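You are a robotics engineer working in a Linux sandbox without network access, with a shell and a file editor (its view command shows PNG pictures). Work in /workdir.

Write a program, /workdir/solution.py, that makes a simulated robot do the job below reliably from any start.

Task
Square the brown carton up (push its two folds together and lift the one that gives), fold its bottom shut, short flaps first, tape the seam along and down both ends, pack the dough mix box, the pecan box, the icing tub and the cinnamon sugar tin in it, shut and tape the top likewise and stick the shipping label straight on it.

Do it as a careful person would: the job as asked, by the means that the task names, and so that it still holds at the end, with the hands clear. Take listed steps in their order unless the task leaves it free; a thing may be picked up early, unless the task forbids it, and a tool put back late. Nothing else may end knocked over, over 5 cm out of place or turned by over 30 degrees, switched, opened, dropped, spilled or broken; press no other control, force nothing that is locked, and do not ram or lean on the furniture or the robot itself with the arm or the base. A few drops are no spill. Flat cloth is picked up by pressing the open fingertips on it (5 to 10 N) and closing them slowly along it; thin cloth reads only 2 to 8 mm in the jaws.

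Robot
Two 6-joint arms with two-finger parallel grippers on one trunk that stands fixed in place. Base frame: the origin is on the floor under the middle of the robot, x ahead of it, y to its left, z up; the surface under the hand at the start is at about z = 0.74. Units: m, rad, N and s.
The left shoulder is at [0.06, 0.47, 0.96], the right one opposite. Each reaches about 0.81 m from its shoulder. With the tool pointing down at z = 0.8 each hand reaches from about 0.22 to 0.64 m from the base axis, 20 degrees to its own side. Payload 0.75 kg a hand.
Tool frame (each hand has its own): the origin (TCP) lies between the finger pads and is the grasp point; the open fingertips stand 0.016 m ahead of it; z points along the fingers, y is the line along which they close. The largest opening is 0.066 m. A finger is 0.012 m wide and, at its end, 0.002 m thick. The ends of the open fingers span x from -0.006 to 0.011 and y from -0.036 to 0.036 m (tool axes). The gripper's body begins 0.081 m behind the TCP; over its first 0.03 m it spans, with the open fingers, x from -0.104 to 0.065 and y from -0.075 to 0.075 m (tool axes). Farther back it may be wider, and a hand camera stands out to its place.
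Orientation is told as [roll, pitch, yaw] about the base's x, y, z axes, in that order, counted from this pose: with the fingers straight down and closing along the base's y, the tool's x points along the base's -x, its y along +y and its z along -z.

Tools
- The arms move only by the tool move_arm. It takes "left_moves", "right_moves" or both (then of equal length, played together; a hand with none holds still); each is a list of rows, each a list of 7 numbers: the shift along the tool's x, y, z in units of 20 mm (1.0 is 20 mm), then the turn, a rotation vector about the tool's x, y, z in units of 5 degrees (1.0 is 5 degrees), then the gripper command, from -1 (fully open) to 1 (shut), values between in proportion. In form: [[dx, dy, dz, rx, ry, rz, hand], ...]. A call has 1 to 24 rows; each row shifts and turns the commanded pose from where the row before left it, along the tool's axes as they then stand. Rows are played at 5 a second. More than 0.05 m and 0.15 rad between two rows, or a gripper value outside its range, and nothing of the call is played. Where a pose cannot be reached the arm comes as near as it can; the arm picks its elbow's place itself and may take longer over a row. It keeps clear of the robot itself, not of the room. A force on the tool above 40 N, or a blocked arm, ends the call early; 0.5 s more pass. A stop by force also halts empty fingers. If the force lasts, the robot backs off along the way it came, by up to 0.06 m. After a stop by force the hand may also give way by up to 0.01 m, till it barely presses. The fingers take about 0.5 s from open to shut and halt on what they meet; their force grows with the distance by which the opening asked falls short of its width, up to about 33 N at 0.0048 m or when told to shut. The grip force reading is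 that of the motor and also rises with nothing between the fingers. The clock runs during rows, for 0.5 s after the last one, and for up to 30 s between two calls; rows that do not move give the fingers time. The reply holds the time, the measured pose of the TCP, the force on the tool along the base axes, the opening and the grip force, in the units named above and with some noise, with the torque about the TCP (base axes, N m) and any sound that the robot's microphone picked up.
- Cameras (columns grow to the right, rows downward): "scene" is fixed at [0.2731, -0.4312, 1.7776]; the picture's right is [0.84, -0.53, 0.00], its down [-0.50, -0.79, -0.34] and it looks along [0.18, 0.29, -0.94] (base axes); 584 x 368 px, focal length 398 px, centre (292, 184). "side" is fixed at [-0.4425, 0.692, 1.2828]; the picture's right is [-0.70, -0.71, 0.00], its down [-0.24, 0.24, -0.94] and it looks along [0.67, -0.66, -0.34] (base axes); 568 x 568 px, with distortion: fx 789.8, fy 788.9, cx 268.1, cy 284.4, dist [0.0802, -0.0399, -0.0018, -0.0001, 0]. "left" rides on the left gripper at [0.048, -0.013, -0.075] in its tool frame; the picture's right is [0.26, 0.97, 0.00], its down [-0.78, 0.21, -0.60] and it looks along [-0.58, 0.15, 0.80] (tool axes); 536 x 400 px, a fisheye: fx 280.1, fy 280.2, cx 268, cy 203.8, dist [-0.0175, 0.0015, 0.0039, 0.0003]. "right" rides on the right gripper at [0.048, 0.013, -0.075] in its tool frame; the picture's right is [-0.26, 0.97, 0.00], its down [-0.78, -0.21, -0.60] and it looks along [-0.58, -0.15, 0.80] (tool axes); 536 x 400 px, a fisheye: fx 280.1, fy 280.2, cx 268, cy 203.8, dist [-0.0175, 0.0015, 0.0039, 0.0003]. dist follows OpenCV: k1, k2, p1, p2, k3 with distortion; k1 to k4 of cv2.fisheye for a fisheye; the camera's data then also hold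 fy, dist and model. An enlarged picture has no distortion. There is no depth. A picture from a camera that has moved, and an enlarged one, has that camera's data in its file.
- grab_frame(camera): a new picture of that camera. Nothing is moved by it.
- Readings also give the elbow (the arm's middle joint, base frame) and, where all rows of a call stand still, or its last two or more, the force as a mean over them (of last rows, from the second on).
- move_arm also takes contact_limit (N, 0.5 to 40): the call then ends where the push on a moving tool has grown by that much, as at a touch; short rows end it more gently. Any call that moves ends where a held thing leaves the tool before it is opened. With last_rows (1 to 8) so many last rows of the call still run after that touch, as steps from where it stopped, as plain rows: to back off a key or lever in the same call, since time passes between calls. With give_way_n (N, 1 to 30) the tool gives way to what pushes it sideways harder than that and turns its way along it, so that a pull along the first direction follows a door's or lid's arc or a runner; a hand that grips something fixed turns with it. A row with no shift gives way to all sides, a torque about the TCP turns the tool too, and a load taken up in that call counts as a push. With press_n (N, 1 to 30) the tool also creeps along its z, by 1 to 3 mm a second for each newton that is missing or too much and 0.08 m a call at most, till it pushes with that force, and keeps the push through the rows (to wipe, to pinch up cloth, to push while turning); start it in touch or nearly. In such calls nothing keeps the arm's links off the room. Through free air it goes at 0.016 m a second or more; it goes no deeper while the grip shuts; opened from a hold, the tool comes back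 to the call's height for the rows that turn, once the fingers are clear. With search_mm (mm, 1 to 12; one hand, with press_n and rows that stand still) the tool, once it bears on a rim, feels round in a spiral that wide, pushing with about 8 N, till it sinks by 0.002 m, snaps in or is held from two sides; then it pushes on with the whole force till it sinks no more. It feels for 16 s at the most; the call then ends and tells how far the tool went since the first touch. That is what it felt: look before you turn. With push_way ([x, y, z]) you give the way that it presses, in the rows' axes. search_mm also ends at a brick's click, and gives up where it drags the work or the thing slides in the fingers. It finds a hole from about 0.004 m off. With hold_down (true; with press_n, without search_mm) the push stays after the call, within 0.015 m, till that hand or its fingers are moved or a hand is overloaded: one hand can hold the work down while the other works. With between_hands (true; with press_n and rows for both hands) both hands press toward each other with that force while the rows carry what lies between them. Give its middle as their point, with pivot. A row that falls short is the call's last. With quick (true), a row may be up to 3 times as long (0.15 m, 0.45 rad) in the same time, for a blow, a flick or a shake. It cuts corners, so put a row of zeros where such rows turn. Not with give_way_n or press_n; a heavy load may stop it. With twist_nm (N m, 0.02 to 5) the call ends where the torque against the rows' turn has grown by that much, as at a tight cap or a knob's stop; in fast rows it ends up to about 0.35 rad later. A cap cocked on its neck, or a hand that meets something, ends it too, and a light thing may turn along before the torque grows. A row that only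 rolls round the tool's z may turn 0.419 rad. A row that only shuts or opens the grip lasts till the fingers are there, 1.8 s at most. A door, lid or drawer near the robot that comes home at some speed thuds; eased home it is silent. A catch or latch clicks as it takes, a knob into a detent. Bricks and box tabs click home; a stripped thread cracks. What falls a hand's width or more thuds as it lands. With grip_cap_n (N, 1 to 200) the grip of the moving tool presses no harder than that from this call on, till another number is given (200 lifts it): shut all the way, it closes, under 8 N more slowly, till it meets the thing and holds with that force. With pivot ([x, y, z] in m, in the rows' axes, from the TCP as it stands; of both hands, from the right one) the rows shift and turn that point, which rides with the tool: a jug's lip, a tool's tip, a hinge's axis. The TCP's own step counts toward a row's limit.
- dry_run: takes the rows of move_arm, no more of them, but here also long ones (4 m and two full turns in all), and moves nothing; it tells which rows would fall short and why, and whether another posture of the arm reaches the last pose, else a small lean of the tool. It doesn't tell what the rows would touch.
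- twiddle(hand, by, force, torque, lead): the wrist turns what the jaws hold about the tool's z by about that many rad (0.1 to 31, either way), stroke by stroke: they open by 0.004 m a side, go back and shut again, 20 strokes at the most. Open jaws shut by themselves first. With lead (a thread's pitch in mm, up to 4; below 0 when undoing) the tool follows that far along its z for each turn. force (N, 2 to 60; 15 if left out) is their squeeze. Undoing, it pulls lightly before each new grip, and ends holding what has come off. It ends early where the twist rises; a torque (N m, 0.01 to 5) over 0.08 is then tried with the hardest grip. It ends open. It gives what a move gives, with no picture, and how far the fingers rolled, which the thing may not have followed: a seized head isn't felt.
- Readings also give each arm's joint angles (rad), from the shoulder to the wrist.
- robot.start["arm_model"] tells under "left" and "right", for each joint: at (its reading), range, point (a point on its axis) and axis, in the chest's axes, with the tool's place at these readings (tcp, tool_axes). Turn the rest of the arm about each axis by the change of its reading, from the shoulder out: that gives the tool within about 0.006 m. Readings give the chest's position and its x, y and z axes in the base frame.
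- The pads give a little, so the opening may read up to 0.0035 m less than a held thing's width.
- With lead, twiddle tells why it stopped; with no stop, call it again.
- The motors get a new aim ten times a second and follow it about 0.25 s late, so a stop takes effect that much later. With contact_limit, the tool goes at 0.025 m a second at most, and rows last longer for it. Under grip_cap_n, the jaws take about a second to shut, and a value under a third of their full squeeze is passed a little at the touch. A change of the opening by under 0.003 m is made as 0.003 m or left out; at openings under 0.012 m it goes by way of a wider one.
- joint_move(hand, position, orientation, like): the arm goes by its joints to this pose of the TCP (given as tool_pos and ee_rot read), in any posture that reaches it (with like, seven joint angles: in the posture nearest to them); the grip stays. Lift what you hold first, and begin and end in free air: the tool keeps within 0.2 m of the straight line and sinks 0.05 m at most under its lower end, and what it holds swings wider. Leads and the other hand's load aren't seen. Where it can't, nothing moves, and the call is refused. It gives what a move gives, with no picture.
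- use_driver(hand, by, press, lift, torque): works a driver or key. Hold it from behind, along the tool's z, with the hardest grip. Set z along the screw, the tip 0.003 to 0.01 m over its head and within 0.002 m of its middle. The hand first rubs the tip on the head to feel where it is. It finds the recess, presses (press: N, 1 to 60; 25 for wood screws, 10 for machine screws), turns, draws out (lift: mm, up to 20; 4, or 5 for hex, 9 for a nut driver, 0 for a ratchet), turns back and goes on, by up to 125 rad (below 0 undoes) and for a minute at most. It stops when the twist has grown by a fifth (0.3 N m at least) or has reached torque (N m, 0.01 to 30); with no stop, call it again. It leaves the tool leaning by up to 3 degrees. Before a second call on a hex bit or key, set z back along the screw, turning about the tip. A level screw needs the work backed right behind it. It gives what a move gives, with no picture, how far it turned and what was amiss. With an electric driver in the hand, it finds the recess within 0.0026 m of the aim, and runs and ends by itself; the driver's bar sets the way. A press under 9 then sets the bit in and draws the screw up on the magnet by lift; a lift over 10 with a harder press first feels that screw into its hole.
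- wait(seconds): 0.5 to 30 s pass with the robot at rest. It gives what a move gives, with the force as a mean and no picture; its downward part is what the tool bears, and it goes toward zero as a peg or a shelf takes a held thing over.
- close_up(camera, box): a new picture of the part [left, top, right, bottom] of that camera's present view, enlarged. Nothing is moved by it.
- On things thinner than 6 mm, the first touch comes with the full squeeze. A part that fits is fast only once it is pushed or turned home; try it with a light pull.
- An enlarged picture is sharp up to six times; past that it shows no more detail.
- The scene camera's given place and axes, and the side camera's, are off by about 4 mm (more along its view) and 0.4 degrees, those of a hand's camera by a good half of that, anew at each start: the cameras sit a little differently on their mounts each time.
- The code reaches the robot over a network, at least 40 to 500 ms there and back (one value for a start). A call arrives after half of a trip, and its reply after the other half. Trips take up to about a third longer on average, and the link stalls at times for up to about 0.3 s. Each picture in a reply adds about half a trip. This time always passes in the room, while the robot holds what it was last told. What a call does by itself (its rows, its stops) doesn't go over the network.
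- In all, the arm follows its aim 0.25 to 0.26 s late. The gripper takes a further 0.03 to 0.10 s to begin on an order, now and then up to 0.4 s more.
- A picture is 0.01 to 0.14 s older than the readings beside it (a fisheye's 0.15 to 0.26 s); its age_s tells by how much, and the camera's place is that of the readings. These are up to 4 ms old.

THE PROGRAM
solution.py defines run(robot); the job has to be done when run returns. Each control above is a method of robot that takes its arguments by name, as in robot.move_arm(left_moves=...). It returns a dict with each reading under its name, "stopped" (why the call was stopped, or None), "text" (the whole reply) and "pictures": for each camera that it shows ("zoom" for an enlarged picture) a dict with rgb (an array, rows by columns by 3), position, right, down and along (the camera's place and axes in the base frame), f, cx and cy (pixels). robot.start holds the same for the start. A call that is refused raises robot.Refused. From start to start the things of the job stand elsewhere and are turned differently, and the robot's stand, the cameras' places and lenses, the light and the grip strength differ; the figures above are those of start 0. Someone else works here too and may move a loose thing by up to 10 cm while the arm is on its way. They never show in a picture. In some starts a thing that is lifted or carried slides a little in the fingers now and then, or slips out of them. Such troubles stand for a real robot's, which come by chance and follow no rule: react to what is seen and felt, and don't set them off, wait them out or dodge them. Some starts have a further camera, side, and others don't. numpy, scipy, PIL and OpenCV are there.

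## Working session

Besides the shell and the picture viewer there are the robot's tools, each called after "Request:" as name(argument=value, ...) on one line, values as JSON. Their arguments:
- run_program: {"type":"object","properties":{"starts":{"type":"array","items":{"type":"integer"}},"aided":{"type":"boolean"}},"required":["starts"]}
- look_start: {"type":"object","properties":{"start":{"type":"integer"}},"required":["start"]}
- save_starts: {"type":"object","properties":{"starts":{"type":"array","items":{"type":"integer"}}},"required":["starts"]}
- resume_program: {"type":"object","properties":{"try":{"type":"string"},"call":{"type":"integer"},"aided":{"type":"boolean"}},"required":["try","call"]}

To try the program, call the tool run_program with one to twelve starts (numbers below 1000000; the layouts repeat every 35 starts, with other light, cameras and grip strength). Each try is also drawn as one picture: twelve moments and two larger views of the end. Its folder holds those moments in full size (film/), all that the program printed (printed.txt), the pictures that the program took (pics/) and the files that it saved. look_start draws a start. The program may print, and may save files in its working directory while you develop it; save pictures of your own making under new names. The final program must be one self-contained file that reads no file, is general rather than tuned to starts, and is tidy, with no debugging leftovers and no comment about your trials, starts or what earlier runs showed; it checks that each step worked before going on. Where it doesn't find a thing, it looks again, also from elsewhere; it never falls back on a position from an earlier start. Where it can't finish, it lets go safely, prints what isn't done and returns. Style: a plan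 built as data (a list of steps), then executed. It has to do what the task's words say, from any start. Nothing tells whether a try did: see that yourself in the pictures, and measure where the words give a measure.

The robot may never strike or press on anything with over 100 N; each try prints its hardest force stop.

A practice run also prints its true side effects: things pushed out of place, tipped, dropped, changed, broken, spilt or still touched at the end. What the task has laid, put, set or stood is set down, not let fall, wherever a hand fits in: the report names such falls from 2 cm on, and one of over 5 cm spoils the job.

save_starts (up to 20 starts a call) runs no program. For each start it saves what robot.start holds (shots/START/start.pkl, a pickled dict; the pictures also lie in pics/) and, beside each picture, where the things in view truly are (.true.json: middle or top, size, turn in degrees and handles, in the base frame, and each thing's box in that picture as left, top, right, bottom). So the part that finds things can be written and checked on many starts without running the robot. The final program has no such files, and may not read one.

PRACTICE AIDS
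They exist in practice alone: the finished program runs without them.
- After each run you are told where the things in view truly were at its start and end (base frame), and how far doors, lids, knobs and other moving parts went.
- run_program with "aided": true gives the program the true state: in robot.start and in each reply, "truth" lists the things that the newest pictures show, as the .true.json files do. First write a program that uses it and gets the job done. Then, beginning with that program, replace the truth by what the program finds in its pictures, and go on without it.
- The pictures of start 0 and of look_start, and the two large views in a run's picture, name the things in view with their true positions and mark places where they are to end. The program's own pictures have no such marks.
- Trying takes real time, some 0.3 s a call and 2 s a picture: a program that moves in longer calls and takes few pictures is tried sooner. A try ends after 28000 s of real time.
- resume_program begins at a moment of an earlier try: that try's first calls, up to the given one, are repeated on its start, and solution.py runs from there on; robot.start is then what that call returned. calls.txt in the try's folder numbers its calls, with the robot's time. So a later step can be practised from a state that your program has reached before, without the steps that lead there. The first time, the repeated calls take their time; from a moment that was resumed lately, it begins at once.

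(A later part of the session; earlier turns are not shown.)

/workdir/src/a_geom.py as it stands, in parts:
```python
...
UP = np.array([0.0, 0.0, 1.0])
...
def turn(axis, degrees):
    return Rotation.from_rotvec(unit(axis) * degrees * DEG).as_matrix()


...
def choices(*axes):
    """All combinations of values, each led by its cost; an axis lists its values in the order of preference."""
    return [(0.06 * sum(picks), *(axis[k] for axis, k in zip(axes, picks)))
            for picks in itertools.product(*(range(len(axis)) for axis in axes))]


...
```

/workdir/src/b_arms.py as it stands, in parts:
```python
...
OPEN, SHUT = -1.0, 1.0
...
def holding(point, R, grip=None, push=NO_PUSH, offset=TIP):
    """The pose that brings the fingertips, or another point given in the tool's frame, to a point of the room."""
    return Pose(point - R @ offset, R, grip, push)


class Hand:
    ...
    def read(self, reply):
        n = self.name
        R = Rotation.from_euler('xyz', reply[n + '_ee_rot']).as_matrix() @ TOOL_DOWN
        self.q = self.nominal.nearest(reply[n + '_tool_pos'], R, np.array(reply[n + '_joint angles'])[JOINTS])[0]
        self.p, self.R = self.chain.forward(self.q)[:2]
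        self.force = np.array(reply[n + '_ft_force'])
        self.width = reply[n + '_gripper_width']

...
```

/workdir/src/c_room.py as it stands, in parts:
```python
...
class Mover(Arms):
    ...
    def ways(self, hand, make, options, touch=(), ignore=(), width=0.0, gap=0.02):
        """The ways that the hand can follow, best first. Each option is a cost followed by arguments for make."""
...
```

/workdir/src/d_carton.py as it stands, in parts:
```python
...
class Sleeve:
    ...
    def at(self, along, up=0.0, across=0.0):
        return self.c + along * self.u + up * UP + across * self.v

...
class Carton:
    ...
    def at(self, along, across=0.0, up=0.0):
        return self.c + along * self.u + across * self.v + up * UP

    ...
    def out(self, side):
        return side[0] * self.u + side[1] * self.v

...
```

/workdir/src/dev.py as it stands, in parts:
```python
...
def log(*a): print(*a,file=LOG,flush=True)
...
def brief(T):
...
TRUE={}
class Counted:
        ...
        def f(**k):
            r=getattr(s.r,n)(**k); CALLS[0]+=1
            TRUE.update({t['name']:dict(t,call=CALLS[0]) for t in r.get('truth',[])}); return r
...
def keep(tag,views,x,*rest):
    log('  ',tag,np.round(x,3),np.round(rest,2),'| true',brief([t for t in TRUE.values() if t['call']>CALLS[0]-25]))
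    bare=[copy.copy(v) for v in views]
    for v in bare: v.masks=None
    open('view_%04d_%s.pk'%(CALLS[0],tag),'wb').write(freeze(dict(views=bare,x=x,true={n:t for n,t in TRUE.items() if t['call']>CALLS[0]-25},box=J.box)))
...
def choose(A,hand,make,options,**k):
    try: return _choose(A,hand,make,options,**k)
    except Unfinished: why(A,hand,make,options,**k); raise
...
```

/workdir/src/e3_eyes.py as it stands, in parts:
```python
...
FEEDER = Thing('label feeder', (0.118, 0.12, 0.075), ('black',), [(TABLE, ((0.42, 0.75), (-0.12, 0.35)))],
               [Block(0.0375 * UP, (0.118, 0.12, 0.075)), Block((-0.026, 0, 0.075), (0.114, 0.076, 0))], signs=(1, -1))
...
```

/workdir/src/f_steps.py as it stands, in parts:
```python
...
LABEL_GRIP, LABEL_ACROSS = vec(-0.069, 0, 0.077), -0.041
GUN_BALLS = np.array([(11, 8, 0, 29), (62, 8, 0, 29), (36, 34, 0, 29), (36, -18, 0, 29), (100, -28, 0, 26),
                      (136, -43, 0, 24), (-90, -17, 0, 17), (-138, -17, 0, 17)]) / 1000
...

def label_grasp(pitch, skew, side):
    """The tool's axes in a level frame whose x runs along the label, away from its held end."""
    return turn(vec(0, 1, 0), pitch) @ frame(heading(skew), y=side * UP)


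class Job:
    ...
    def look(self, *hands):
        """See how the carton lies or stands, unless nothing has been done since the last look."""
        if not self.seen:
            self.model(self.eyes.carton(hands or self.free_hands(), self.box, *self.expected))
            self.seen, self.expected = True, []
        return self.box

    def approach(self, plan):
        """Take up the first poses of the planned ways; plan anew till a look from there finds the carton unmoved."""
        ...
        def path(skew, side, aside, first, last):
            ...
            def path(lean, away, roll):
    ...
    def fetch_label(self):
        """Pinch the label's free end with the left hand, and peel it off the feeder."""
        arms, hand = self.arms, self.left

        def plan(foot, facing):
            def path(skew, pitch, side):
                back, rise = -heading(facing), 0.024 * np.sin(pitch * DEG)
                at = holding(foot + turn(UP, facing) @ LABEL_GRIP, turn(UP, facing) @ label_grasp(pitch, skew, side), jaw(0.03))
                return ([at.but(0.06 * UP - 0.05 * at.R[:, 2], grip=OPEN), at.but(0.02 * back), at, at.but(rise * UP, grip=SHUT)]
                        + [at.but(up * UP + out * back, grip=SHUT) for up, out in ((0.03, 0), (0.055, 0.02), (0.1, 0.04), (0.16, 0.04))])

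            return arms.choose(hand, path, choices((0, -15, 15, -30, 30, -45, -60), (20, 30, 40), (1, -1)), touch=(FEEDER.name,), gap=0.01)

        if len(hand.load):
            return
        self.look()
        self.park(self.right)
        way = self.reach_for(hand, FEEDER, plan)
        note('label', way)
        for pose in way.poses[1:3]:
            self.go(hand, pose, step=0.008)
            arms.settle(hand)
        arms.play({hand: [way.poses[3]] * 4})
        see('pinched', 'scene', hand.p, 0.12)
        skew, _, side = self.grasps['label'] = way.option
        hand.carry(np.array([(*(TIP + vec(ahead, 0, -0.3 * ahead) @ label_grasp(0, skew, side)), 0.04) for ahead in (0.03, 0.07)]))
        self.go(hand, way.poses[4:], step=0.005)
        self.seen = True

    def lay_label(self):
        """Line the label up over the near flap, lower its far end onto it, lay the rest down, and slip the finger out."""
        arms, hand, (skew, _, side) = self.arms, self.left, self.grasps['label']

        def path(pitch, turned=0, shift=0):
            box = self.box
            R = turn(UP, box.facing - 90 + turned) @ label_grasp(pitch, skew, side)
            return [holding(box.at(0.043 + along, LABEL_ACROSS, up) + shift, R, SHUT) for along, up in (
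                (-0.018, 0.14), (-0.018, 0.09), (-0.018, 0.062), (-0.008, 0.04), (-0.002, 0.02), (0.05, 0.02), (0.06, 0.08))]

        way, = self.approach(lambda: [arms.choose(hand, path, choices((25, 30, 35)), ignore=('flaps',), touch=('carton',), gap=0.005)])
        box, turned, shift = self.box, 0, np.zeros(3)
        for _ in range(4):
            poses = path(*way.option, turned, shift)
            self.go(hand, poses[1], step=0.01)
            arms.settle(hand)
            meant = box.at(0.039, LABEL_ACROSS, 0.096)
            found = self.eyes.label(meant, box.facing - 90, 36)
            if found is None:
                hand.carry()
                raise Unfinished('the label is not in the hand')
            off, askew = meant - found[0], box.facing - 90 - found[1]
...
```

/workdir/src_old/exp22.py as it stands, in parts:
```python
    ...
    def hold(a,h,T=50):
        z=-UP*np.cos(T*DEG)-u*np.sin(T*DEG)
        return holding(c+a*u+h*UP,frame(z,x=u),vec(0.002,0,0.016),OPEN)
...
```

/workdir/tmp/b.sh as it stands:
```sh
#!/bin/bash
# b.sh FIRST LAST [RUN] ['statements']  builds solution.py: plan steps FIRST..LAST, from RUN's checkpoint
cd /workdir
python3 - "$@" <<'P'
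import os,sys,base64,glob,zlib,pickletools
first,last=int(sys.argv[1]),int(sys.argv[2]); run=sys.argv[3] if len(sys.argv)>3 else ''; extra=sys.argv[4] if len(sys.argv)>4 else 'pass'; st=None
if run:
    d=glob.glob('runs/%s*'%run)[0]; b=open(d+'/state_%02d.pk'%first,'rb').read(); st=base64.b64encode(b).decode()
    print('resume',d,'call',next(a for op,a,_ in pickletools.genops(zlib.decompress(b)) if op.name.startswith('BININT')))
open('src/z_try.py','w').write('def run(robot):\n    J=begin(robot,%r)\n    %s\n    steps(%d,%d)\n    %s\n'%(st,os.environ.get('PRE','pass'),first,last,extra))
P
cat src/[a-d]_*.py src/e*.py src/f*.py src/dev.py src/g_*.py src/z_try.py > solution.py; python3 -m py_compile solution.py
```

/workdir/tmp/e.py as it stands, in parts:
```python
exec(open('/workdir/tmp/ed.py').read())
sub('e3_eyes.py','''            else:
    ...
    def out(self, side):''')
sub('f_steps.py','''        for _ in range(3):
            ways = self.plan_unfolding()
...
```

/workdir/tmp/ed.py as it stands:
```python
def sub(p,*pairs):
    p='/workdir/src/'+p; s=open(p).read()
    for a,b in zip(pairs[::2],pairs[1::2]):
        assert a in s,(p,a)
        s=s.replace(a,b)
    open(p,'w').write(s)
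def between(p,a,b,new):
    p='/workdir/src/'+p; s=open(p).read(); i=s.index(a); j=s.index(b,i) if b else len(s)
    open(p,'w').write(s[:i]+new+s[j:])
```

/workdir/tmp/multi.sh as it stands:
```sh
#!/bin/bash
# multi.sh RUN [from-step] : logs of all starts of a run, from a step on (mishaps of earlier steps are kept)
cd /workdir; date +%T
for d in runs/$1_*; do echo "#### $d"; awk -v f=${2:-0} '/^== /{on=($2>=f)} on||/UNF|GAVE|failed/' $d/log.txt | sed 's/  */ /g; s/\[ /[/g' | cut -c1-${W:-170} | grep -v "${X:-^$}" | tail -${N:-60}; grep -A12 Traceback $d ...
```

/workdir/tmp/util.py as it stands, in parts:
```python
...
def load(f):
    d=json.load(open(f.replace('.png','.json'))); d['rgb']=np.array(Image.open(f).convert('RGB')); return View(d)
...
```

```bash
cd /workdir; python3 - <<'E'
exec(open('/workdir/tmp/ed.py').read())
F='f_steps.py'
sub(F,'''            return arms.choose(hand, path, choices((0, -15, 15, -30, 30, -45, -60), (20, 30, 40), (1, -1)), touch=(FEEDER.name,), gap=0.01)

        if len(hand.load):
            return
        self.look()
''','''            return arms.choose(hand, path, options, touch=(FEEDER.name,), gap=0.01)

        if len(hand.load):
            return
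        self.look()
        holds = arms.ways(hand, self.laying, choices((0, 12, 24, -12, 36, -24, -36, -48, -60), (1, -1), (25,)), **LAYING)
        options = [(2 - hold.merit + cost, *hold.option[:2], pitch) for hold in holds for cost, pitch in choices((20, 30, 40))]
''','def path(skew, pitch, side):\n                back','def path(skew, side, pitch):\n                back',
'skew, _, side = self.grasps[\'label\'] = way.option\n','hold = self.grasps[\'label\'] = way.option[:2]\n',
'@ label_grasp(0, skew, side)), 0.04)','@ label_grasp(*hold, 0)), 0.04)',
'label_grasp(pitch, skew, side)','label_grasp(skew, side, pitch)',
'''    def lay_label(self):
''','''    def laying(self, skew, side, pitch, turned=0, shift=0):
        """The left hand's way with the label: down on an arc round its far end, and back out."""
        R = turn(UP, self.box.facing - 90 + turned) @ label_grasp(skew, side, pitch)
        return [holding(self.box.at(0.043 + along, LABEL_ACROSS, up) + shift, R, SHUT) for along, up in (
            (-0.018, 0.14), (-0.018, 0.09), (-0.018, 0.062), (-0.008, 0.04), (-0.002, 0.02), (0.05, 0.02), (0.06, 0.08))]

    def lay_label(self):
''')
between(F,"        arms, hand, (skew, _, side) = self.arms, self.left, self.grasps['label']","        box, turned, shift = self.box",'''        arms, hand = self.arms, self.left
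        options = [(cost, *self.grasps['label'], pitch) for cost, pitch in choices((25, 30, 20, 35))]
        way, = self.approach(lambda: [arms.choose(hand, self.laying, options, **LAYING)])
''')
sub(F,"poses = path(*way.option, turned, shift)","poses = self.laying(*way.option, turned, shift)","GUN_BALLS = np","LAYING = dict(ignore=('flaps',), touch=('carton',), gap=0.005)\nGUN_BALLS = np")
E
tmp/b.sh 21 22; W=150 python3 tmp/off.py 'stood(0.851,(90,90,90,90)); J.fetch_label(); J.lay_label(); J.smooth_label()' | cut -d'|' -f1 | grep -v "label (0,1,20)2.0 approach (0,1,25)2.0"; W=150 python3 tmp/off.py 'stood(0.851,(90,90,90,90),(0.015,0.015,-6)); J.fetch_label(); J.lay_label(); J.smooth_label()' | cut -d'|' -f1 | grep "UNF\|!"; W=150 python3 tmp/off.py 'stood(0.851,(90,90,90,90),(-0.015,0.015,8)); J.fetch_label(); J.lay_label(); J.smooth_label()' | cut -d'|' -f1 | grep "UNF\|!"
```

```text
0 label (0,1,40)1.6 approach (0,1,25)2.0 approach (15,1)2.0 
2 label (0,1,40)1.9 approach (0,1,25)2.0 approach (15,1)2.0 
5 label (0,1,20)1.7 approach (0,1,25)2.0 approach (15,1)2.0 
8 label (-12,-1,40)-0.7 approach (-12,-1,25)0.7 approach (15,1)2.0 
9 label (0,1,40)1.6 approach (0,1,25)2.0 approach (15,1)2.0 
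10 label (0,1,40)1.9 approach (0,1,25)2.0 approach (15,1)2.0 
12 label (0,1,40)1.9 approach (0,1,25)2.0 approach (15,1)2.0 
14 label (0,1,30)1.9 approach (0,1,25)2.0 approach (15,1)2.0 
15 label (0,1,40)1.9 approach (0,1,25)2.0 approach (15,1)2.0 
18 label (0,1,30)1.8 approach (0,1,25)2.0 approach (15,1)2.0 
20 label (0,1,40)1.9 approach (0,1,25)2.0 approach (15,1)2.0 
22 label (12,1,20)1.8 approach (12,1,25)1.8 approach (15,1)2.0 
25 label (0,1,40)1.9 approach (0,1,25)2.0 approach (15,1)2.0 
29 label (0,1,30)1.9 approach (0,1,25)2.0 approach (15,1)2.0 
31 label (0,-1,40)1.1 approach (0,-1,25)1.7 approach (15,1)2.0 
32 label (-12,1,30)0.8 approach (-12,1,25)1.1 approach (15,1)2.0 
```

```bash
cd /workdir; cp runs/109_start13/state_23.pk runs/109_start13/state_21b.pk; mkdir -p runs/109b; cp runs/109_start13/state_23.pk runs/109b/state_21.pk; python3 - <<'E'
import pickle
INV=pickle.load(open('/workdir/tmp/inv.pkl','rb'))
import numpy as np
for s in (8,31,32,0,9,2,12,20,5): print(s,np.round(INV[s]['label feeder'][0][:2],3),round(INV[s]['label feeder'][1]),'place x %.3f'%max(0.39,INV[s]['carton'][0][0]-0.08))
E
tmp/b.sh 21 22 109b
```

```text
8 [0.617 0.09 ] 34 place x 0.390
31 [0.607 0.025] 4 place x 0.447
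32 [0.585 0.028] 9 place x 0.390
0 [0.59 0.01] 0 place x 0.390
9 [0.644 0.183] 31 place x 0.399
2 [0.59 0.06] 0 place x 0.390
12 [0.535 0.113] 15 place x 0.390
20 [0.58  0.044] -9 place x 0.390
5 [0.595 0.162] -25 place x 0.403
resume runs/109b call 995
```

Request:
resume_program(try="109_start13", call=995, aided=true)

```text
start 13: the program ran to its end; ended at 1597 s after 103 calls; force stops 0; side effects: none; picture: runs/112_start13/film.png
truly, at the start (base frame, m): brown carton middle [0.442, -0.15, 0.742], turned -77.0 degrees; dough mix box middle [0.39, 0.265, 0.779], turned 5.0 degrees; brown carton inside top [0.394, -0.161, 0.828], turned -77.0 degrees; pecan box middle [0.489, 0.177, 0.771], turned 5.0 degrees; icing tub middle [0.369, 0.174, 0.774], turned 2.0 degrees; cinnamon sugar tin middle [0.505, 0.27, 0.78], turned 2.0 degrees; shipping label middle [0.599, 0.118, 0.815], turned -87.0 degrees; packing board middle [0.435, 0.221, 0.742], turned 2.0 degrees; brown carton left bottom flap middle [0.342, -0.138, 0.749], turned to 0.0 degrees (shut 90.0, open 0.0); brown carton front bottom flap middle [0.346, -0.173, 0.742], turned to 0.0 degrees (shut 90.0, open 0.0); brown carton left wall middle [0.434, -0.116, 0.749], turned to 2.0 degrees (shut 90.0, open 0.0); label feeder middle [0.625, 0.119, 0.777], turned -87.0 degrees; brown carton back bottom flap middle [0.385, -0.338, 0.752], turned to 0.0 degrees (shut 90.0, open 0.0); brown carton left top flap middle [0.526, -0.094, 0.749], turned to 0.0 degrees (shut 90.0, open 0.0); brown carton front top flap middle [0.538, -0.127, 0.742], turned to 0.0 degrees (shut 90.0, open 0.0); brown carton back wall middle [0.481, -0.315, 0.752], turned to 178.0 degrees (shut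 90.0, open 0.0)
truly, at the end (base frame, m): brown carton middle [0.445, -0.115, 0.797], turned -46.0 degrees; shipping label middle [0.351, -0.202, 0.856], turned -137.0 degrees; brown carton left top flap middle [0.325, -0.117, 0.849], turned to 90.0 degrees (shut 90.0, open 0.0); brown carton left wall middle [0.296, -0.086, 0.797], turned to 91.5 degrees (shut 90.0, open 0.0); brown carton back top flap middle [0.348, -0.202, 0.853], turned to 90.1 degrees (shut 90.0, open 0.0); brown carton back wall middle [0.317, -0.232, 0.797], turned to 88.5 degrees (shut 90.0, open 0.0); brown carton front top flap middle [0.414, -0.145, 0.853], turned to 90.2 degrees (shut 90.0, open 0.0); brown carton right top flap middle [0.436, -0.229, 0.849], turned to 90.0 degrees (shut 90.0, open 0.0); brown carton right wall middle [0.465, -0.261, 0.797], turned to 91.5 degrees (shut 90.0, open 0.0); brown carton back bottom flap middle [0.348, -0.202, 0.742], turned to 90.0 degrees (shut 90.0, open 0.0); packing board middle [0.435, 0.221, 0.742], turned 2.0 degrees
truly, parts that move: brown carton left bottom flap turns from 90 (shut) to 0 (open) degrees: 0 at the start, 0 to 0 on the way, 0 at the end; brown carton front bottom flap turns from 90 (shut) to 0 (open) degrees: 0 at the start, 0 to 90 on the way, 90 at the end; brown carton left wall turns from 90 (shut) to 0 (open) degrees: 2 at the start, 2 to 91.5 on the way, 91.5 at the end; brown carton back bottom flap turns from 90 (shut) to 0 (open) degrees: 0 at the start, 0 to 90 on the way, 90 at the end; brown carton left top flap turns from 90 (shut) to 0 (open) degrees: 0 at the start, 0 to 90 on the way, 90 at the end; brown carton front top flap turns from 90 (shut) to 0 (open) degrees: 0 at the start, 0 to 90.3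 on the way, 90.2 at the end; brown carton back wall turns from 90 (shut) to 0 (open) degrees: 178 at the start, 88.5 to 178 on the way, 88.5 at the end; brown carton right wall turns from 90 (shut) to 0 (open) degrees: 91.5 at the start, 91.5 to 91.5 on the way, 91.5 at the end
```

```bash
cd /workdir; W=200 tmp/multi.sh 112 0 | sed 's/| true.*LAB/LAB/' | cut -c1-150; python3 - <<'E'
exec(open('/workdir/tmp/ed.py').read())
sub('dev.py',"'| true',brief([t for t in TRUE.values() if t['call']>CALLS[0]-25]))","'|',' '.join(w for w in brief([t for t in TRUE.values() if t['call']>CALLS[0]-25]).split() if w[:3] in ('BOX','LAB') or w[:2] in ('lw','Ft','Kt','Fb','Kb') and w[2:]!='90'))")
E
tmp/b.sh 0 22
```

```text
21:29:40
#### runs/112_start13
== 21 stick the label on #995
 Carton [0.385 -0.171 44.8 90. 90. 90. 90. ] [0.95 0.03 0.18] | true BOX445,-115,797/y-46/t90 FEED625,119/y-87 Fb90 Ft90 Kb90 Kt90 lt90 lw92 rt90
label l (0,1,20) m1.98
pinched #1019 |l e[2 0 -2] F[10 -11 -10] w0.0 BOX445,-115,797/y-46/t90 FEED625,119/y-87 Ft90 Kb90 Kt90 LAB600,118,822/y-88/t0 lt90 lw92 rt90
approach l (0,1,25) m1.99
 Carton [0.385 -0.17 45.76 90. 90. 90. 90. ] [0.68 0.15 0.12] LAB356,-209,962/y-135/t39 lt90 lw92 rt90
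 label [0.328 -0.173 -43.7 37.8 ] [0.87 0.02] LAB359,-209,914/y-134/t39 lt90 lw92 rt90
 label [0.328 -0.172 -45.8 39.384] [0.88 0.02] LAB356,-208,914/y-137/t39 lt90 lw92 rt90
laid #1034 |l e[1 0 1] F[1 -2 4] w0.0 LAB352,-203,866/y-137/t8
== 22 press the label down #1037
 Carton [0.385 -0.171 44.8 90. 90. 90. 90. ] [0.83 0.18 0.21] LAB351,-202,856/y-137/t2 lt90 lw92 rt90
UNF #1050 the carton is not to be seen as it should be @ smooth_label:1893 approach:1193 look:1186 carton:1055
failed #1052 |l e[-1 0 1] F[-1 7 -1] w66.0 |r e[-2 -1 0] F[2 -1 2] w65.7 LAB351,-202,856/y-137/t2
 Carton [0.385 -0.171 44.8 90. 90. 90. 89.04 ] [0.83 0.18 0.21] LAB351,-202,856/y-137/t2 lt90 lw92 rt90
UNF #1067 the carton is not to be seen as it should be @ smooth_label:1893 approach:1193 look:1186 carton:1055
failed #1068 |r e[-2 0 -1] F[2 3 2] w65.7 
 Carton [0.385 -0.171 44.8 90. 90. 90. 89.52 ] [0.83 0.18 0.21] LAB351,-202,856/y-137/t2 lt90 lw92 rt90
UNF #1082 the carton is not to be seen as it should be @ smooth_label:1893 approach:1193 look:1186 carton:1055
failed #1083 |r e[-3 0 -1] F[2 -2 4] w65.7 
 Carton [0.385 -0.171 44.8 90. 90. 90. 90. ] [0.83 0.18 0.21] LAB351,-202,856/y-137/t2 lt90 lw92 rt90
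UNF #1097 the carton is not to be seen as it should be @ smooth_label:1893 approach:1193 look:1186 carton:1055
failed #1098 |r e[-2 -1 0] F[3 1 3] w65.7 
GAVE UP press the label down
```

Request:
run_program(starts=[101,102,103,104,105,106], aided=true)

```text
start 101: the program ran to its end; ended at 400 s after 343 calls; force stops 0; side effects: kit carton back is still touched; kit mix is still touched; kit pecans is still touched; kit icing is still touched; kit sugar is still touched; picture: runs/113_start101/film.png
truly, at the start (base frame, m): brown carton middle [0.495, -0.218, 0.742], turned -68.0 degrees; dough mix box middle [0.374, 0.091, 0.779], turned 109.0 degrees; brown carton inside top [0.449, -0.236, 0.828], turned -68.0 degrees; pecan box middle [0.436, 0.207, 0.771], turned 109.0 degrees; icing tub middle [0.468, 0.092, 0.774], turned 106.0 degrees; cinnamon sugar tin middle [0.342, 0.201, 0.78], turned 106.0 degrees; shipping label middle [0.581, 0.023, 0.815], turned -86.0 degrees; packing board middle [0.406, 0.145, 0.742], turned 106.0 degrees; brown carton left bottom flap middle [0.394, -0.22, 0.749], turned to 0.0 degrees (shut 90.0, open 0.0); brown carton front bottom flap middle [0.403, -0.254, 0.742], turned to 0.0 degrees (shut 90.0, open 0.0); brown carton left wall middle [0.482, -0.185, 0.749], turned to 2.0 degrees (shut 90.0, open 0.0); brown carton back bottom flap middle [0.466, -0.412, 0.752], turned to 0.0 degrees (shut 90.0, open 0.0); label feeder middle [0.607, 0.025, 0.777], turned -86.0 degrees; brown carton left top flap middle [0.57, -0.15, 0.749], turned to 0.0 degrees (shut 90.0, open 0.0); brown carton front top flap middle [0.587, -0.181, 0.742], turned to 0.0 degrees (shut 90.0, open 0.0); brown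 carton back wall middle [0.558, -0.376, 0.752], turned to 178.0 degrees (shut 90.0, open 0.0)
truly, at the end (base frame, m): brown carton middle [0.497, -0.198, 0.742], turned -69.0 degrees; dough mix box middle [0.086, -0.058, 0.867], turned 61.0 degrees; brown carton inside top [0.451, -0.216, 0.828], turned -69.0 degrees; pecan box middle [-0.046, 0.058, 0.859], turned 1.0 degrees; icing tub middle [0.084, 0.06, 0.862], turned 46.0 degrees; shipping label middle [0.581, 0.023, 0.815], turned -86.0 degrees; brown carton right wall middle [0.57, -0.39, 0.746], turned to 2.7 degrees (shut 90.0, open 0.0); brown carton right bottom flap middle [0.481, -0.424, 0.746], turned to -0.0 degrees (shut 90.0, open 0.0); brown carton left wall middle [0.485, -0.165, 0.75], turned to 2.7 degrees (shut 90.0, open 0.0); brown carton back wall middle [0.557, -0.357, 0.754], turned to 177.3 degrees (shut 90.0, open 0.0); brown carton left bottom flap middle [0.396, -0.199, 0.75], turned to -0.3 degrees (shut 90.0, open 0.0); brown carton back bottom flap middle [0.465, -0.392, 0.754], turned to 0.1 degrees (shut 90.0, open 0.0); brown carton front bottom flap middle [0.405, -0.233, 0.742], turned to 0.7 degrees (shut 90.0, open 0.0); brown carton right top flap middle [0.658, -0.357, 0.746], turned to 0.8 degrees (shut 90.0, open 0.0); red tape gun middle [0.505, -0.619, 0.769], turned 23.0 degrees; brown carton left top flap middle [0.574, -0.132, 0.75], turned to -0.5 degrees (shut 90.0, open 0.0)
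truly, parts that move: brown carton left bottom flap turns from 90 (shut) to 0 (open) degrees: 0 at the start, -0.3 to 0.9 on the way, -0.3 at the end; brown carton front bottom flap turns from 90 (shut) to 0 (open) degrees: 0 at the start, -0.4 to 0.7 on the way, 0.7 at the end; brown carton left wall turns from 90 (shut) to 0 (open) degrees: 2 at the start, 2 to 10.3 on the way, 2.7 at the end; brown carton back bottom flap turns from 90 (shut) to 0 (open) degrees: 0 at the start, 0 to 0.1 on the way, 0.1 at the end; brown carton left top flap turns from 90 (shut) to 0 (open) degrees: 0 at the start, -0.9 to 0 on the way, -0.5 at the end; brown carton front top flap turns from 90 (shut) to 0 (open) degrees: 0 at the start, 0 to 0.5 on the way, 0.5 at the end; brown carton back wall turns from 90 (shut) to 0 (open) degrees: 178 at the start, 169.7 to 178 on the way, 177.3 at the end; brown carton right bottom flap turns from 90 (shut) to 0 (open) degrees: -0 at the start, -0 to -0 on the way, -0 at the end

start 102: the program ran to its end; ended at 1390 s after 976 calls; force stops 0; side effects: none; picture: runs/113_start102/film.png
truly, at the start (base frame, m): brown carton middle [0.357, -0.199, 0.742], turned -85.0 degrees; dough mix box middle [0.293, 0.12, 0.779], turned 88.0 degrees; brown carton inside top [0.308, -0.204, 0.828], turned -85.0 degrees; pecan box middle [0.393, 0.207, 0.771], turned 88.0 degrees; icing tub middle [0.38, 0.087, 0.774], turned 85.0 degrees; cinnamon sugar tin middle [0.303, 0.235, 0.78], turned 85.0 degrees; shipping label middle [0.559, 0.024, 0.815], turned -81.0 degrees; packing board middle [0.342, 0.159, 0.742], turned 85.0 degrees; label feeder middle [0.584, 0.028, 0.777], turned -81.0 degrees; brown carton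 left wall middle [0.354, -0.164, 0.749], turned to 2.0 degrees (shut 90.0, open 0.0); brown carton left bottom flap middle [0.26, -0.173, 0.749], turned to 0.0 degrees (shut 90.0, open 0.0); brown carton left top flap middle [0.449, -0.155, 0.749], turned to 0.0 degrees (shut 90.0, open 0.0); brown carton front bottom flap middle [0.259, -0.208, 0.742], turned to 0.0 degrees (shut 90.0, open 0.0); brown carton front top flap middle [0.456, -0.19, 0.742], turned to 0.0 degrees (shut 90.0, open 0.0); brown carton back wall middle [0.374, -0.368, 0.752], turned to 178.0 degrees (shut 90.0, open 0.0); brown carton back bottom flap middle [0.275, -0.378, 0.752], turned to 0.0 degrees (shut 90.0, open 0.0)
truly, at the end (base frame, m): brown carton middle [0.452, -0.109, 0.797], turned -46.0 degrees; dough mix box middle [0.391, -0.235, 0.781], turned 135.0 degrees; pecan box middle [0.386, -0.108, 0.773], turned -45.0 degrees; icing tub middle [0.327, -0.151, 0.776], turned 38.0 degrees; cinnamon sugar tin middle [0.46, -0.184, 0.782], turned -145.0 degrees; shipping label middle [0.559, 0.024, 0.815], turned -81.0 degrees; brown carton left top flap middle [0.333, -0.112, 0.849], turned to 90.0 degrees (shut 90.0, open 0.0); brown carton left wall middle [0.303, -0.081, 0.797], turned to 91.5 degrees (shut 90.0, open 0.0); brown carton back top flap middle [0.356, -0.196, 0.853], turned to 90.0 degrees (shut 90.0, open 0.0); brown carton back wall middle [0.325, -0.227, 0.797], turned to 88.5 degrees (shut 90.0, open 0.0); red tape gun middle [0.386, -0.672, 0.769], turned 32.0 degrees; brown carton front top flap middle [0.421, -0.139, 0.853], turned to 90.3 degrees (shut 90.0, open 0.0); brown carton right top flap middle [0.444, -0.223, 0.849], turned to 90.0 degrees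 (shut 90.0, open 0.0); packing board middle [0.342, 0.159, 0.742], turned 85.0 degrees; brown carton right wall middle [0.473, -0.255, 0.797], turned to 91.5 degrees (shut 90.0, open 0.0); brown carton left bottom flap middle [0.333, -0.112, 0.745], turned to 89.7 degrees (shut 90.0, open 0.0)
truly, parts that move: brown carton left wall turns from 90 (shut) to 0 (open) degrees: 2 at the start, 2 to 135 on the way, 91.5 at the end; brown carton left bottom flap turns from 90 (shut) to 0 (open) degrees: 0 at the start, 0 to 102.6 on the way, 89.7 at the end; brown carton left top flap turns from 90 (shut) to 0 (open) degrees: 0 at the start, 0 to 95.4 on the way, 90 at the end; brown carton front bottom flap turns from 90 (shut) to 0 (open) degrees: 0 at the start, -1.3 to 90.3 on the way, 90 at the end; brown carton front top flap turns from 90 (shut) to 0 (open) degrees: 0 at the start, -52.6 to 90.3 on the way, 90.3 at the end; brown carton back wall turns from 90 (shut) to 0 (open) degrees: 178 at the start, 45 to 178 on the way, 88.5 at the end; brown carton back bottom flap turns from 90 (shut) to 0 (open) degrees: 0 at the start, -16.2 to 90.3 on the way, 90 at the end; brown carton back top flap turns from 90 (shut) to 0 (open) degrees: 0 at the start, -52.4 to 90.3 on the way, 90 at the end

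start 103: the program ran to its end; ended at 449 s after 322 calls; force stops 0; side effects: kit mix is still touched; kit pecans is still touched; kit icing is still touched; kit sugar is still touched; picture: runs/113_start103/film.png
truly, at the start (base frame, m): dough mix box middle [0.347, 0.237, 0.779], turned 13.0 degrees; brown carton inside top [0.41, -0.135, 0.828], turned -90.0 degrees; pecan box middle [0.456, 0.163, 0.771], turned 13.0 degrees; icing tub middle [0.338, 0.144, 0.774], turned 10.0 degrees; cinnamon sugar tin middle [0.46, 0.257, 0.78], turned 10.0 degrees; shipping label middle [0.564, 0.11, 0.815], turned -90.0 degrees; brown carton left bottom flap middle [0.365, -0.1, 0.749], turned to 0.0 degrees (shut 90.0, open 0.0); brown carton front bottom flap middle [0.361, -0.135, 0.742], turned to 0.0 degrees (shut 90.0, open 0.0); brown carton left wall middle [0.46, -0.1, 0.749], turned to 2.0 degrees (shut 90.0, open 0.0); packing board middle [0.397, 0.199, 0.742], turned 10.0 degrees; brown carton back bottom flap middle [0.361, -0.305, 0.752], turned to 0.0 degrees (shut 90.0, open 0.0); brown carton right bottom flap middle [0.365, -0.34, 0.745], turned to -0.0 degrees (shut 90.0, open 0.0); brown carton back wall middle [0.46, -0.305, 0.752], turned to 178.0 degrees (shut 90.0, open 0.0); brown carton left top flap middle [0.555, -0.1, 0.749], turned to 0.0 degrees (shut 90.0, open 0.0); brown carton front top flap middle [0.559, -0.135, 0.742], turned to 0.0 degrees (shut 90.0, open 0.0); brown carton right wall middle [0.46, -0.34, 0.745], turned to 2.0 degrees (shut 90.0, open 0.0)
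truly, at the end (base frame, m): brown carton middle [0.309, -0.338, 0.853], turned -56.0 degrees; dough mix box middle [0.086, -0.061, 0.867], turned -60.0 degrees; brown carton inside top [0.312, -0.432, 0.887], turned -56.0 degrees; pecan box middle [-0.043, 0.058, 0.859], turned -89.0 degrees; icing tub middle [0.083, 0.061, 0.862], turned -50.0 degrees; cinnamon sugar tin middle [-0.044, -0.06, 0.868], turned -110.0 degrees; shipping label middle [0.564, 0.11, 0.815], turned -90.0 degrees; brown carton left bottom flap middle [0.253, -0.424, 0.967], turned to 0.0 degrees (shut 90.0, open 0.0); brown carton left wall middle [0.332, -0.372, 0.967], turned to 67.2 degrees (shut 90.0, open 0.0); brown carton back bottom flap middle [0.324, -0.539, 0.856], turned to -2.5 degrees (shut 90.0, open 0.0); brown carton front bottom flap middle [0.228, -0.394, 0.854], turned to 1.2 degrees (shut 90.0, open 0.0); brown carton left top flap middle [0.411, -0.319, 0.967], turned to 0.0 degrees (shut 90.0, open 0.0); brown carton back wall middle [0.406, -0.482, 0.855], turned to 112.8 degrees (shut 90.0, open 0.0); brown carton back top flap middle [0.488, -0.427, 0.855], turned to 0.0 degrees (shut 90.0, open 0.0); brown carton front top flap middle [0.392, -0.284, 0.854], turned to 1.3 degrees (shut 90.0, open 0.0); brown carton right bottom flap middle [0.304, -0.502, 0.742], turned to 0.2 degrees (shut 90.0, open 0.0)
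truly, parts that move: brown carton left bottom flap turns from 90 (shut) to 0 (open) degrees: 0 at the start, 0 to 0 on the way, 0 at the end; brown carton front bottom flap turns from 90 (shut) to 0 (open) degrees: 0 at the start, 0 to 1.2 on the way, 1.2 at the end; brown carton left wall turns from 90 (shut) to 0 (open) degrees: 2 at the start, 2 to 135 on the way, 67.2 at the end; brown carton back bottom flap turns from 90 (shut) to 0 (open) degrees: 0 at the start, -16.8 to 0 on the way, -2.5 at the end; brown carton right bottom flap turns from 90 (shut) to 0 (open) degrees: -0 at the start, -0 to 0.2 on the way, 0.2 at the end; brown carton back wall turns from 90 (shut) to 0 (open) degrees: 178 at the start, 45 to 178 on the way, 112.8 at the end; brown carton left top flap turns from 90 (shut) to 0 (open) degrees: 0 at the start, 0 to 0 on the way, 0 at the end; brown carton front top flap turns from 90 (shut) to 0 (open) degrees: 0 at the start, 0 to 1.3 on the way, 1.3 at the end

start 104: the program ran to its end; ended at 1285 s after 976 calls; force stops 0; side effects: none; picture: runs/113_start104/film.png
truly, at the start (base frame, m): dough mix box middle [0.345, 0.136, 0.779], turned 6.0 degrees; brown carton inside top [0.411, -0.227, 0.828], turned -85.0 degrees; pecan box middle [0.444, 0.049, 0.771], turned 6.0 degrees; icing tub middle [0.324, 0.045, 0.774], turned 3.0 degrees; cinnamon sugar tin middle [0.459, 0.141, 0.78], turned 3.0 degrees; shipping label middle [0.579, 0.113, 0.815], turned -114.0 degrees; brown carton back wall middle [0.473, -0.393, 0.752], turned to 178.0 degrees (shut 90.0, open 0.0); brown carton back bottom flap middle [0.375, -0.401, 0.752], turned to 0.0 degrees (shut 90.0, open 0.0); brown carton right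 wall middle [0.476, -0.428, 0.745], turned to 2.0 degrees (shut 90.0, open 0.0); brown carton right bottom flap middle [0.382, -0.435, 0.745], turned to -0.0 degrees (shut 90.0, open 0.0); packing board middle [0.39, 0.092, 0.742], turned 3.0 degrees; brown carton front bottom flap middle [0.361, -0.231, 0.742], turned to 0.0 degrees (shut 90.0, open 0.0); brown carton back top flap middle [0.572, -0.385, 0.752], turned to 0.0 degrees (shut 90.0, open 0.0); brown carton left wall middle [0.457, -0.189, 0.749], turned to 2.0 degrees (shut 90.0, open 0.0); brown carton left bottom flap middle [0.363, -0.196, 0.749], turned to 0.0 degrees (shut 90.0, open 0.0); brown carton right top flap middle [0.571, -0.42, 0.745], turned to -0.0 degrees (shut 90.0, open 0.0)
truly, at the end (base frame, m): brown carton middle [0.454, -0.112, 0.797], turned -42.0 degrees; dough mix box middle [0.404, -0.237, 0.781], turned -41.0 degrees; pecan box middle [0.387, -0.113, 0.773], turned -40.0 degrees; cinnamon sugar tin middle [0.466, -0.182, 0.782], turned 52.0 degrees; shipping label middle [0.366, -0.203, 0.856], turned -131.0 degrees; brown carton left top flap middle [0.335, -0.123, 0.849], turned to 90.0 degrees (shut 90.0, open 0.0); brown carton back top flap middle [0.363, -0.205, 0.853], turned to 89.9 degrees (shut 90.0, open 0.0); brown carton left wall middle [0.304, -0.093, 0.797], turned to 91.4 degrees (shut 90.0, open 0.0); brown carton back wall middle [0.334, -0.237, 0.797], turned to 88.6 degrees (shut 90.0, open 0.0); brown carton front top flap middle [0.425, -0.144, 0.853], turned to 90.2 degrees (shut 90.0, open 0.0); brown carton right top flap middle [0.453, -0.226, 0.849], turned to 90.0 degrees (shut 90.0, open 0.0); packing board middle [0.39, 0.092, 0.742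], turned 3.0 degrees; brown carton left bottom flap middle [0.335, -0.123, 0.745], turned to 89.7 degrees (shut 90.0, open 0.0); brown carton right wall middle [0.484, -0.256, 0.797], turned to 91.4 degrees (shut 90.0, open 0.0); brown carton back bottom flap middle [0.363, -0.205, 0.742], turned to 90.0 degrees (shut 90.0, open 0.0); brown carton right bottom flap middle [0.453, -0.226, 0.745], turned to 89.7 degrees (shut 90.0, open 0.0)
truly, parts that move: brown carton back wall turns from 90 (shut) to 0 (open) degrees: 178 at the start, 45 to 178 on the way, 88.6 at the end; brown carton back bottom flap turns from 90 (shut) to 0 (open) degrees: 0 at the start, -16.2 to 90.3 on the way, 90 at the end; brown carton right wall turns from 90 (shut) to 0 (open) degrees: 2 at the start, 2 to 135 on the way, 91.4 at the end; brown carton right bottom flap turns from 90 (shut) to 0 (open) degrees: -0 at the start, -0 to 105.3 on the way, 89.7 at the end; brown carton front bottom flap turns from 90 (shut) to 0 (open) degrees: 0 at the start, -1.3 to 90.3 on the way, 90 at the end; brown carton back top flap turns from 90 (shut) to 0 (open) degrees: 0 at the start, -52.3 to 90.3 on the way, 89.9 at the end; brown carton left wall turns from 90 (shut) to 0 (open) degrees: 2 at the start, 2 to 135 on the way, 91.4 at the end; brown carton left bottom flap turns from 90 (shut) to 0 (open) degrees: 0 at the start, 0 to 98.9 on the way, 89.7 at the end

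start 105: the program ran to its end; ended at 513 s after 392 calls; force stops 0; side effects: kit mix is still touched; kit pecans is still touched; kit icing is still touched; kit sugar is still touched; picture: runs/113_start105/film.png
truly, at the start (base frame, m): brown carton middle [0.46, -0.235, 0.742], turned -90.0 degrees; dough mix box middle [0.326, 0.091, 0.779], turned 71.0 degrees; brown carton inside top [0.41, -0.235, 0.828], turned -90.0 degrees; pecan box middle [0.447, 0.145, 0.771], turned 71.0 degrees; icing tub middle [0.4, 0.035, 0.774], turned 68.0 degrees; cinnamon sugar tin middle [0.369, 0.198, 0.78], turned 68.0 degrees; shipping label middle [0.564, 0.01, 0.815], turned -90.0 degrees; packing board middle [0.385, 0.114, 0.742], turned 68.0 degrees; label feeder middle [0.59, 0.01, 0.777], turned -90.0 degrees; brown carton left bottom flap middle [0.365, -0.2, 0.749], turned to 0.0 degrees (shut 90.0, open 0.0); brown carton front bottom flap middle [0.361, -0.235, 0.742], turned to 0.0 degrees (shut 90.0, open 0.0); brown carton left wall middle [0.46, -0.2, 0.749], turned to 2.0 degrees (shut 90.0, open 0.0); brown carton back bottom flap middle [0.361, -0.405, 0.752], turned to 0.0 degrees (shut 90.0, open 0.0); brown carton back wall middle [0.46, -0.405, 0.752], turned to 178.0 degrees (shut 90.0, open 0.0); brown carton right bottom flap middle [0.365, -0.44, 0.745], turned to -0.0 degrees (shut 90.0, open 0.0); brown carton left top flap middle [0.555, -0.2, 0.749], turned to 0.0 degrees (shut 90.0, open 0.0)
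truly, at the end (base frame, m): brown carton middle [0.327, -0.346, 0.854], turned -57.0 degrees; dough mix box middle [0.093, -0.059, 0.867], turned 60.0 degrees; brown carton inside top [0.33, -0.441, 0.886], turned -57.0 degrees; pecan box middle [-0.036, 0.059, 0.859], turned 0.0 degrees; icing tub middle [0.094, 0.06, 0.862], turned 8.0 degrees; cinnamon sugar tin middle [-0.037, -0.06, 0.868], turned 7.0 degrees; shipping label middle [0.564, 0.01, 0.815], turned -90.0 degrees; brown carton front bottom flap middle [0.245, -0.401, 0.855], turned to 1.2 degrees (shut 90.0, open 0.0); brown carton left bottom flap middle [0.271, -0.434, 0.968], turned to 1.1 degrees (shut 90.0, open 0.0); brown carton left wall middle [0.35, -0.382, 0.968], turned to 68.2 degrees (shut 90.0, open 0.0); brown carton back bottom flap middle [0.343, -0.55, 0.858], turned to -7.1 degrees (shut 90.0, open 0.0); brown carton front top flap middle [0.41, -0.293, 0.855], turned to 1.3 degrees (shut 90.0, open 0.0); brown carton left top flap middle [0.429, -0.33, 0.968], turned to 0.0 degrees (shut 90.0, open 0.0); brown carton back wall middle [0.422, -0.491, 0.856], turned to 111.8 degrees (shut 90.0, open 0.0); brown carton right bottom flap middle [0.32, -0.508, 0.742], turned to 0.2 degrees (shut 90.0, open 0.0); brown carton right wall middle [0.399, -0.456, 0.742], turned to 68.2 degrees (shut 90.0, open 0.0)
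truly, parts that move: brown carton left bottom flap turns from 90 (shut) to 0 (open) degrees: 0 at the start, 0 to 1.2 on the way, 1.1 at the end; brown carton front bottom flap turns from 90 (shut) to 0 (open) degrees: 0 at the start, 0 to 1.2 on the way, 1.2 at the end; brown carton left wall turns from 90 (shut) to 0 (open) degrees: 2 at the start, 2 to 135 on the way, 68.2 at the end; brown carton back bottom flap turns from 90 (shut) to 0 (open) degrees: 0 at the start, -26.8 to 0 on the way, -7.1 at the end; brown carton back wall turns from 90 (shut) to 0 (open) degrees: 178 at the start, 45 to 178 on the way, 111.8 at the end; brown carton right bottom flap turns from 90 (shut) to 0 (open) degrees: -0 at the start, -0 to 0.2 on the way, 0.2 at the end; brown carton left top flap turns from 90 (shut) to 0 (open) degrees: 0 at the start, 0 to 0 on the way, 0 at the end; brown carton front top flap turns from 90 (shut) to 0 (open) degrees: 0 at the start, 0 to 1.3 on the way, 1.3 at the end

start 106: the program ran to its end; ended at 881 s after 699 calls; force stops 0; side effects: kit pecans is still touched; kit icing is still touched; kit sugar is still touched; picture: runs/113_start106/film.png
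truly, at the start (base frame, m): brown carton middle [0.374, -0.141, 0.742], turned -92.0 degrees; dough mix box middle [0.4, 0.148, 0.779], turned -90.0 degrees; brown carton inside top [0.324, -0.14, 0.828], turned -92.0 degrees; pecan box middle [0.303, 0.058, 0.771], turned -90.0 degrees; icing tub middle [0.311, 0.178, 0.774], turned -93.0 degrees; cinnamon sugar tin middle [0.393, 0.033, 0.78], turned -93.0 degrees; shipping label middle [0.515, 0.062, 0.815], turned -115.0 degrees; packing board middle [0.351, 0.108, 0.742], turned -93.0 degrees; label feeder middle [0.539, 0.051, 0.777], turned -115.0 degrees; brown carton front bottom flap middle [0.275, -0.138, 0.742], turned to 0.0 degrees (shut 90.0, open 0.0); brown carton left bottom flap middle [0.28, -0.103, 0.749], turned to 0.0 degrees (shut 90.0, open 0.0); brown carton back bottom flap middle [0.269, -0.308, 0.752], turned to 0.0 degrees (shut 90.0, open 0.0); brown carton left wall middle [0.375, -0.106, 0.749], turned to 2.0 degrees (shut 90.0, open 0.0); brown carton back wall middle [0.368, -0.311, 0.752], turned to 178.0 degrees (shut 90.0, open 0.0); brown carton left top flap middle [0.47, -0.109, 0.749], turned to 0.0 degrees (shut 90.0, open 0.0); brown carton front top flap middle [0.473, -0.145, 0.742], turned to 0.0 degrees (shut 90.0, open 0.0)
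truly, at the end (base frame, m): brown carton middle [0.456, -0.11, 0.798], turned -43.0 degrees; dough mix box middle [0.403, -0.228, 0.781], turned 138.0 degrees; brown carton inside top [0.396, -0.173, 0.748], turned -43.0 degrees; pecan box middle [-0.039, 0.06, 0.859], turned -150.0 degrees; icing tub middle [0.093, 0.063, 0.862], turned -153.0 degrees; cinnamon sugar tin middle [-0.035, -0.058, 0.868], turned 177.0 degrees; shipping label middle [0.515, 0.062, 0.815], turned -115.0 degrees; brown carton left top flap middle [0.306, -0.088, 0.892], turned to 1.3 degrees (shut 90.0, open 0.0); brown carton left wall middle [0.305, -0.087, 0.797], turned to 92.1 degrees (shut 90.0, open 0.0); packing board middle [0.351, 0.107, 0.742], turned -93.0 degrees
truly, parts that move: brown carton front bottom flap turns from 90 (shut) to 0 (open) degrees: 0 at the start, -1.3 to 90.3 on the way, 90 at the end; brown carton left bottom flap turns from 90 (shut) to 0 (open) degrees: 0 at the start, 0 to 100.1 on the way, 89.7 at the end; brown carton back bottom flap turns from 90 (shut) to 0 (open) degrees: 0 at the start, -15.1 to 90.3 on the way, 90 at the end; brown carton left wall turns from 90 (shut) to 0 (open) degrees: 2 at the start, 2 to 135 on the way, 92.1 at the end; brown carton back wall turns from 90 (shut) to 0 (open) degrees: 178 at the start, 45 to 178 on the way, 87.9 at the end; brown carton left top flap turns from 90 (shut) to 0 (open) degrees: 0 at the start, 0 to 3.8 on the way, 1.3 at the end; brown carton front top flap turns from 90 (shut) to 0 (open) degrees: 0 at the start, -51.6 to 2.3 on the way, -23.8 at the end; brown carton back top flap turns from 90 (shut) to 0 (open) degrees: 0 at the start, -53 to 2.1 on the way, -24.5 at the end
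```

```bash
cd /workdir; cat > tmp/f.sh <<'E'
#!/bin/bash
# f.sh RUN : mishaps with the stage they fell in
cd /workdir; for d in runs/$1_*; do echo "#### $d"; awk '/^== /{s=$0} /UNF|GAVE|MOVED/{if(s!=p)print s; p=s; print}' $d/log.txt | sed 's/  */ /g; s/\[ /[/g' | cut -c1-${W:-170} | head -${N:-12}; grep -A14 Traceback $d/printed.txt | tail -4; done
E
chmod +x tmp/f.sh; tmp/f.sh 113
```

```text
#### runs/113_start101
== 5 square the carton #179
UNF #215 a move was stopped: stopped in row 10 (right hand): the arm was blocked (hand on something @ unfold:1279 move:1171
UNF #257 a move was stopped: stopped in row 9 (right hand): the arm was blocked (hand on something @ unfold:1279 move:1171
UNF #302 the fold does not give @ unfold:1286
UNF #342 a move was stopped: stopped in row 9 (right hand): the arm was blocked (hand on something @ unfold:1279 move:1171
GAVE UP square the carton
#### runs/113_start102
== 9 return the gun #448
UNF #451 a move was stopped: stopped in row 1 (right hand): the held thing left the tool; the comma @ return_gun:1813 go:1174 move:1171
== 17 pack the cinnamon sugar tin #703
 MOVED cinnamon sugar tin [-0.0024 0.0045 0. ]
== 19 tape the top #798
 MOVED tape gun [0.0059 -0.0019 0. ]
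== 21 stick the label on #914
UNF #927 the left hand has no free way within its reach @ fetch_label:1839 reach_for:1573 plan:1831 choose:2005 choose:490
UNF #943 the left hand has no free way within its reach @ fetch_label:1839 reach_for:1573 plan:1831 choose:2005 choose:490
UNF #959 the left hand has no free way within its reach @ fetch_label:1839 reach_for:1573 plan:1831 choose:2005 choose:490
UNF #975 the left hand has no free way within its reach @ fetch_label:1839 reach_for:1573 plan:1831 choose:2005 choose:490
GAVE UP stick the label on
#### runs/113_start103
== 7 fold the bottom #283
UNF #283 the left hand has no free way within its reach @ fold_short:1448 approach:1194 plan:1446 choose:2005 choose:490
UNF #295 the right hand has no free way within its reach @ fold_short:1448 approach:1193 look:1186 carton:1050 watch:1040 peek:1006 choose:2005 choose:490
UNF #308 the right hand has no free way within its reach @ fold_short:1448 approach:1193 look:1186 carton:1050 watch:1040 peek:1006 choose:2005 choose:490
UNF #321 the right hand has no free way within its reach @ fold_short:1448 approach:1193 look:1186 carton:1050 watch:1040 peek:1006 choose:2005 choose:490
GAVE UP fold the bottom
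#### runs/113_start104
== 8 tape the bottom #328
 MOVED tape gun [-0.0075 0.0061 0. ]
== 14 pack the dough mix box #574
 MOVED dough mix box [-0.0022 0.006 0. ]
== 15 pack the pecan box #605
 MOVED pecan box [-0.0004 0.0084 0. ]
== 16 pack the icing tub #635
 MOVED icing tub [-0.0057 0.0065 0. ]
== 17 pack the cinnamon sugar tin #674
 MOVED cinnamon sugar tin [0.0019 0.0074 0. ]
== 22 press the label down #917
UNF #930 the carton is not to be seen as it should be @ smooth_label:1893 approach:1193 look:1186 carton:1055
#### runs/113_start105
== 6 stand it bottom up #247
UNF #285 the carton has not turned over @ stand_up:1349 look_for:1356
UNF #347 the carton is not to be seen as it should be @ stand_up:1336 approach:1193 look:1186 carton:1055
UNF #369 the carton is not to be seen as it should be @ stand_up:1313 look:1186 carton:1055
UNF #391 the carton is not to be seen as it should be @ stand_up:1313 look:1186 carton:1055
GAVE UP stand it bottom up
#### runs/113_start106
== 15 pack the pecan box #635
UNF #644 the right arm refuses every route @ pack:1655 pick:1607 reach_for:1575 enter:542 travel:535
UNF #655 the right arm refuses every route @ pack:1655 pick:1607 reach_for:1575 enter:542 travel:535
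UNF #667 the right arm refuses every route @ pack:1655 pick:1607 reach_for:1575 enter:542 travel:535
UNF #678 the right arm refuses every route @ pack:1655 pick:1607 reach_for:1575 enter:542 travel:535
GAVE UP pack the pecan box
```

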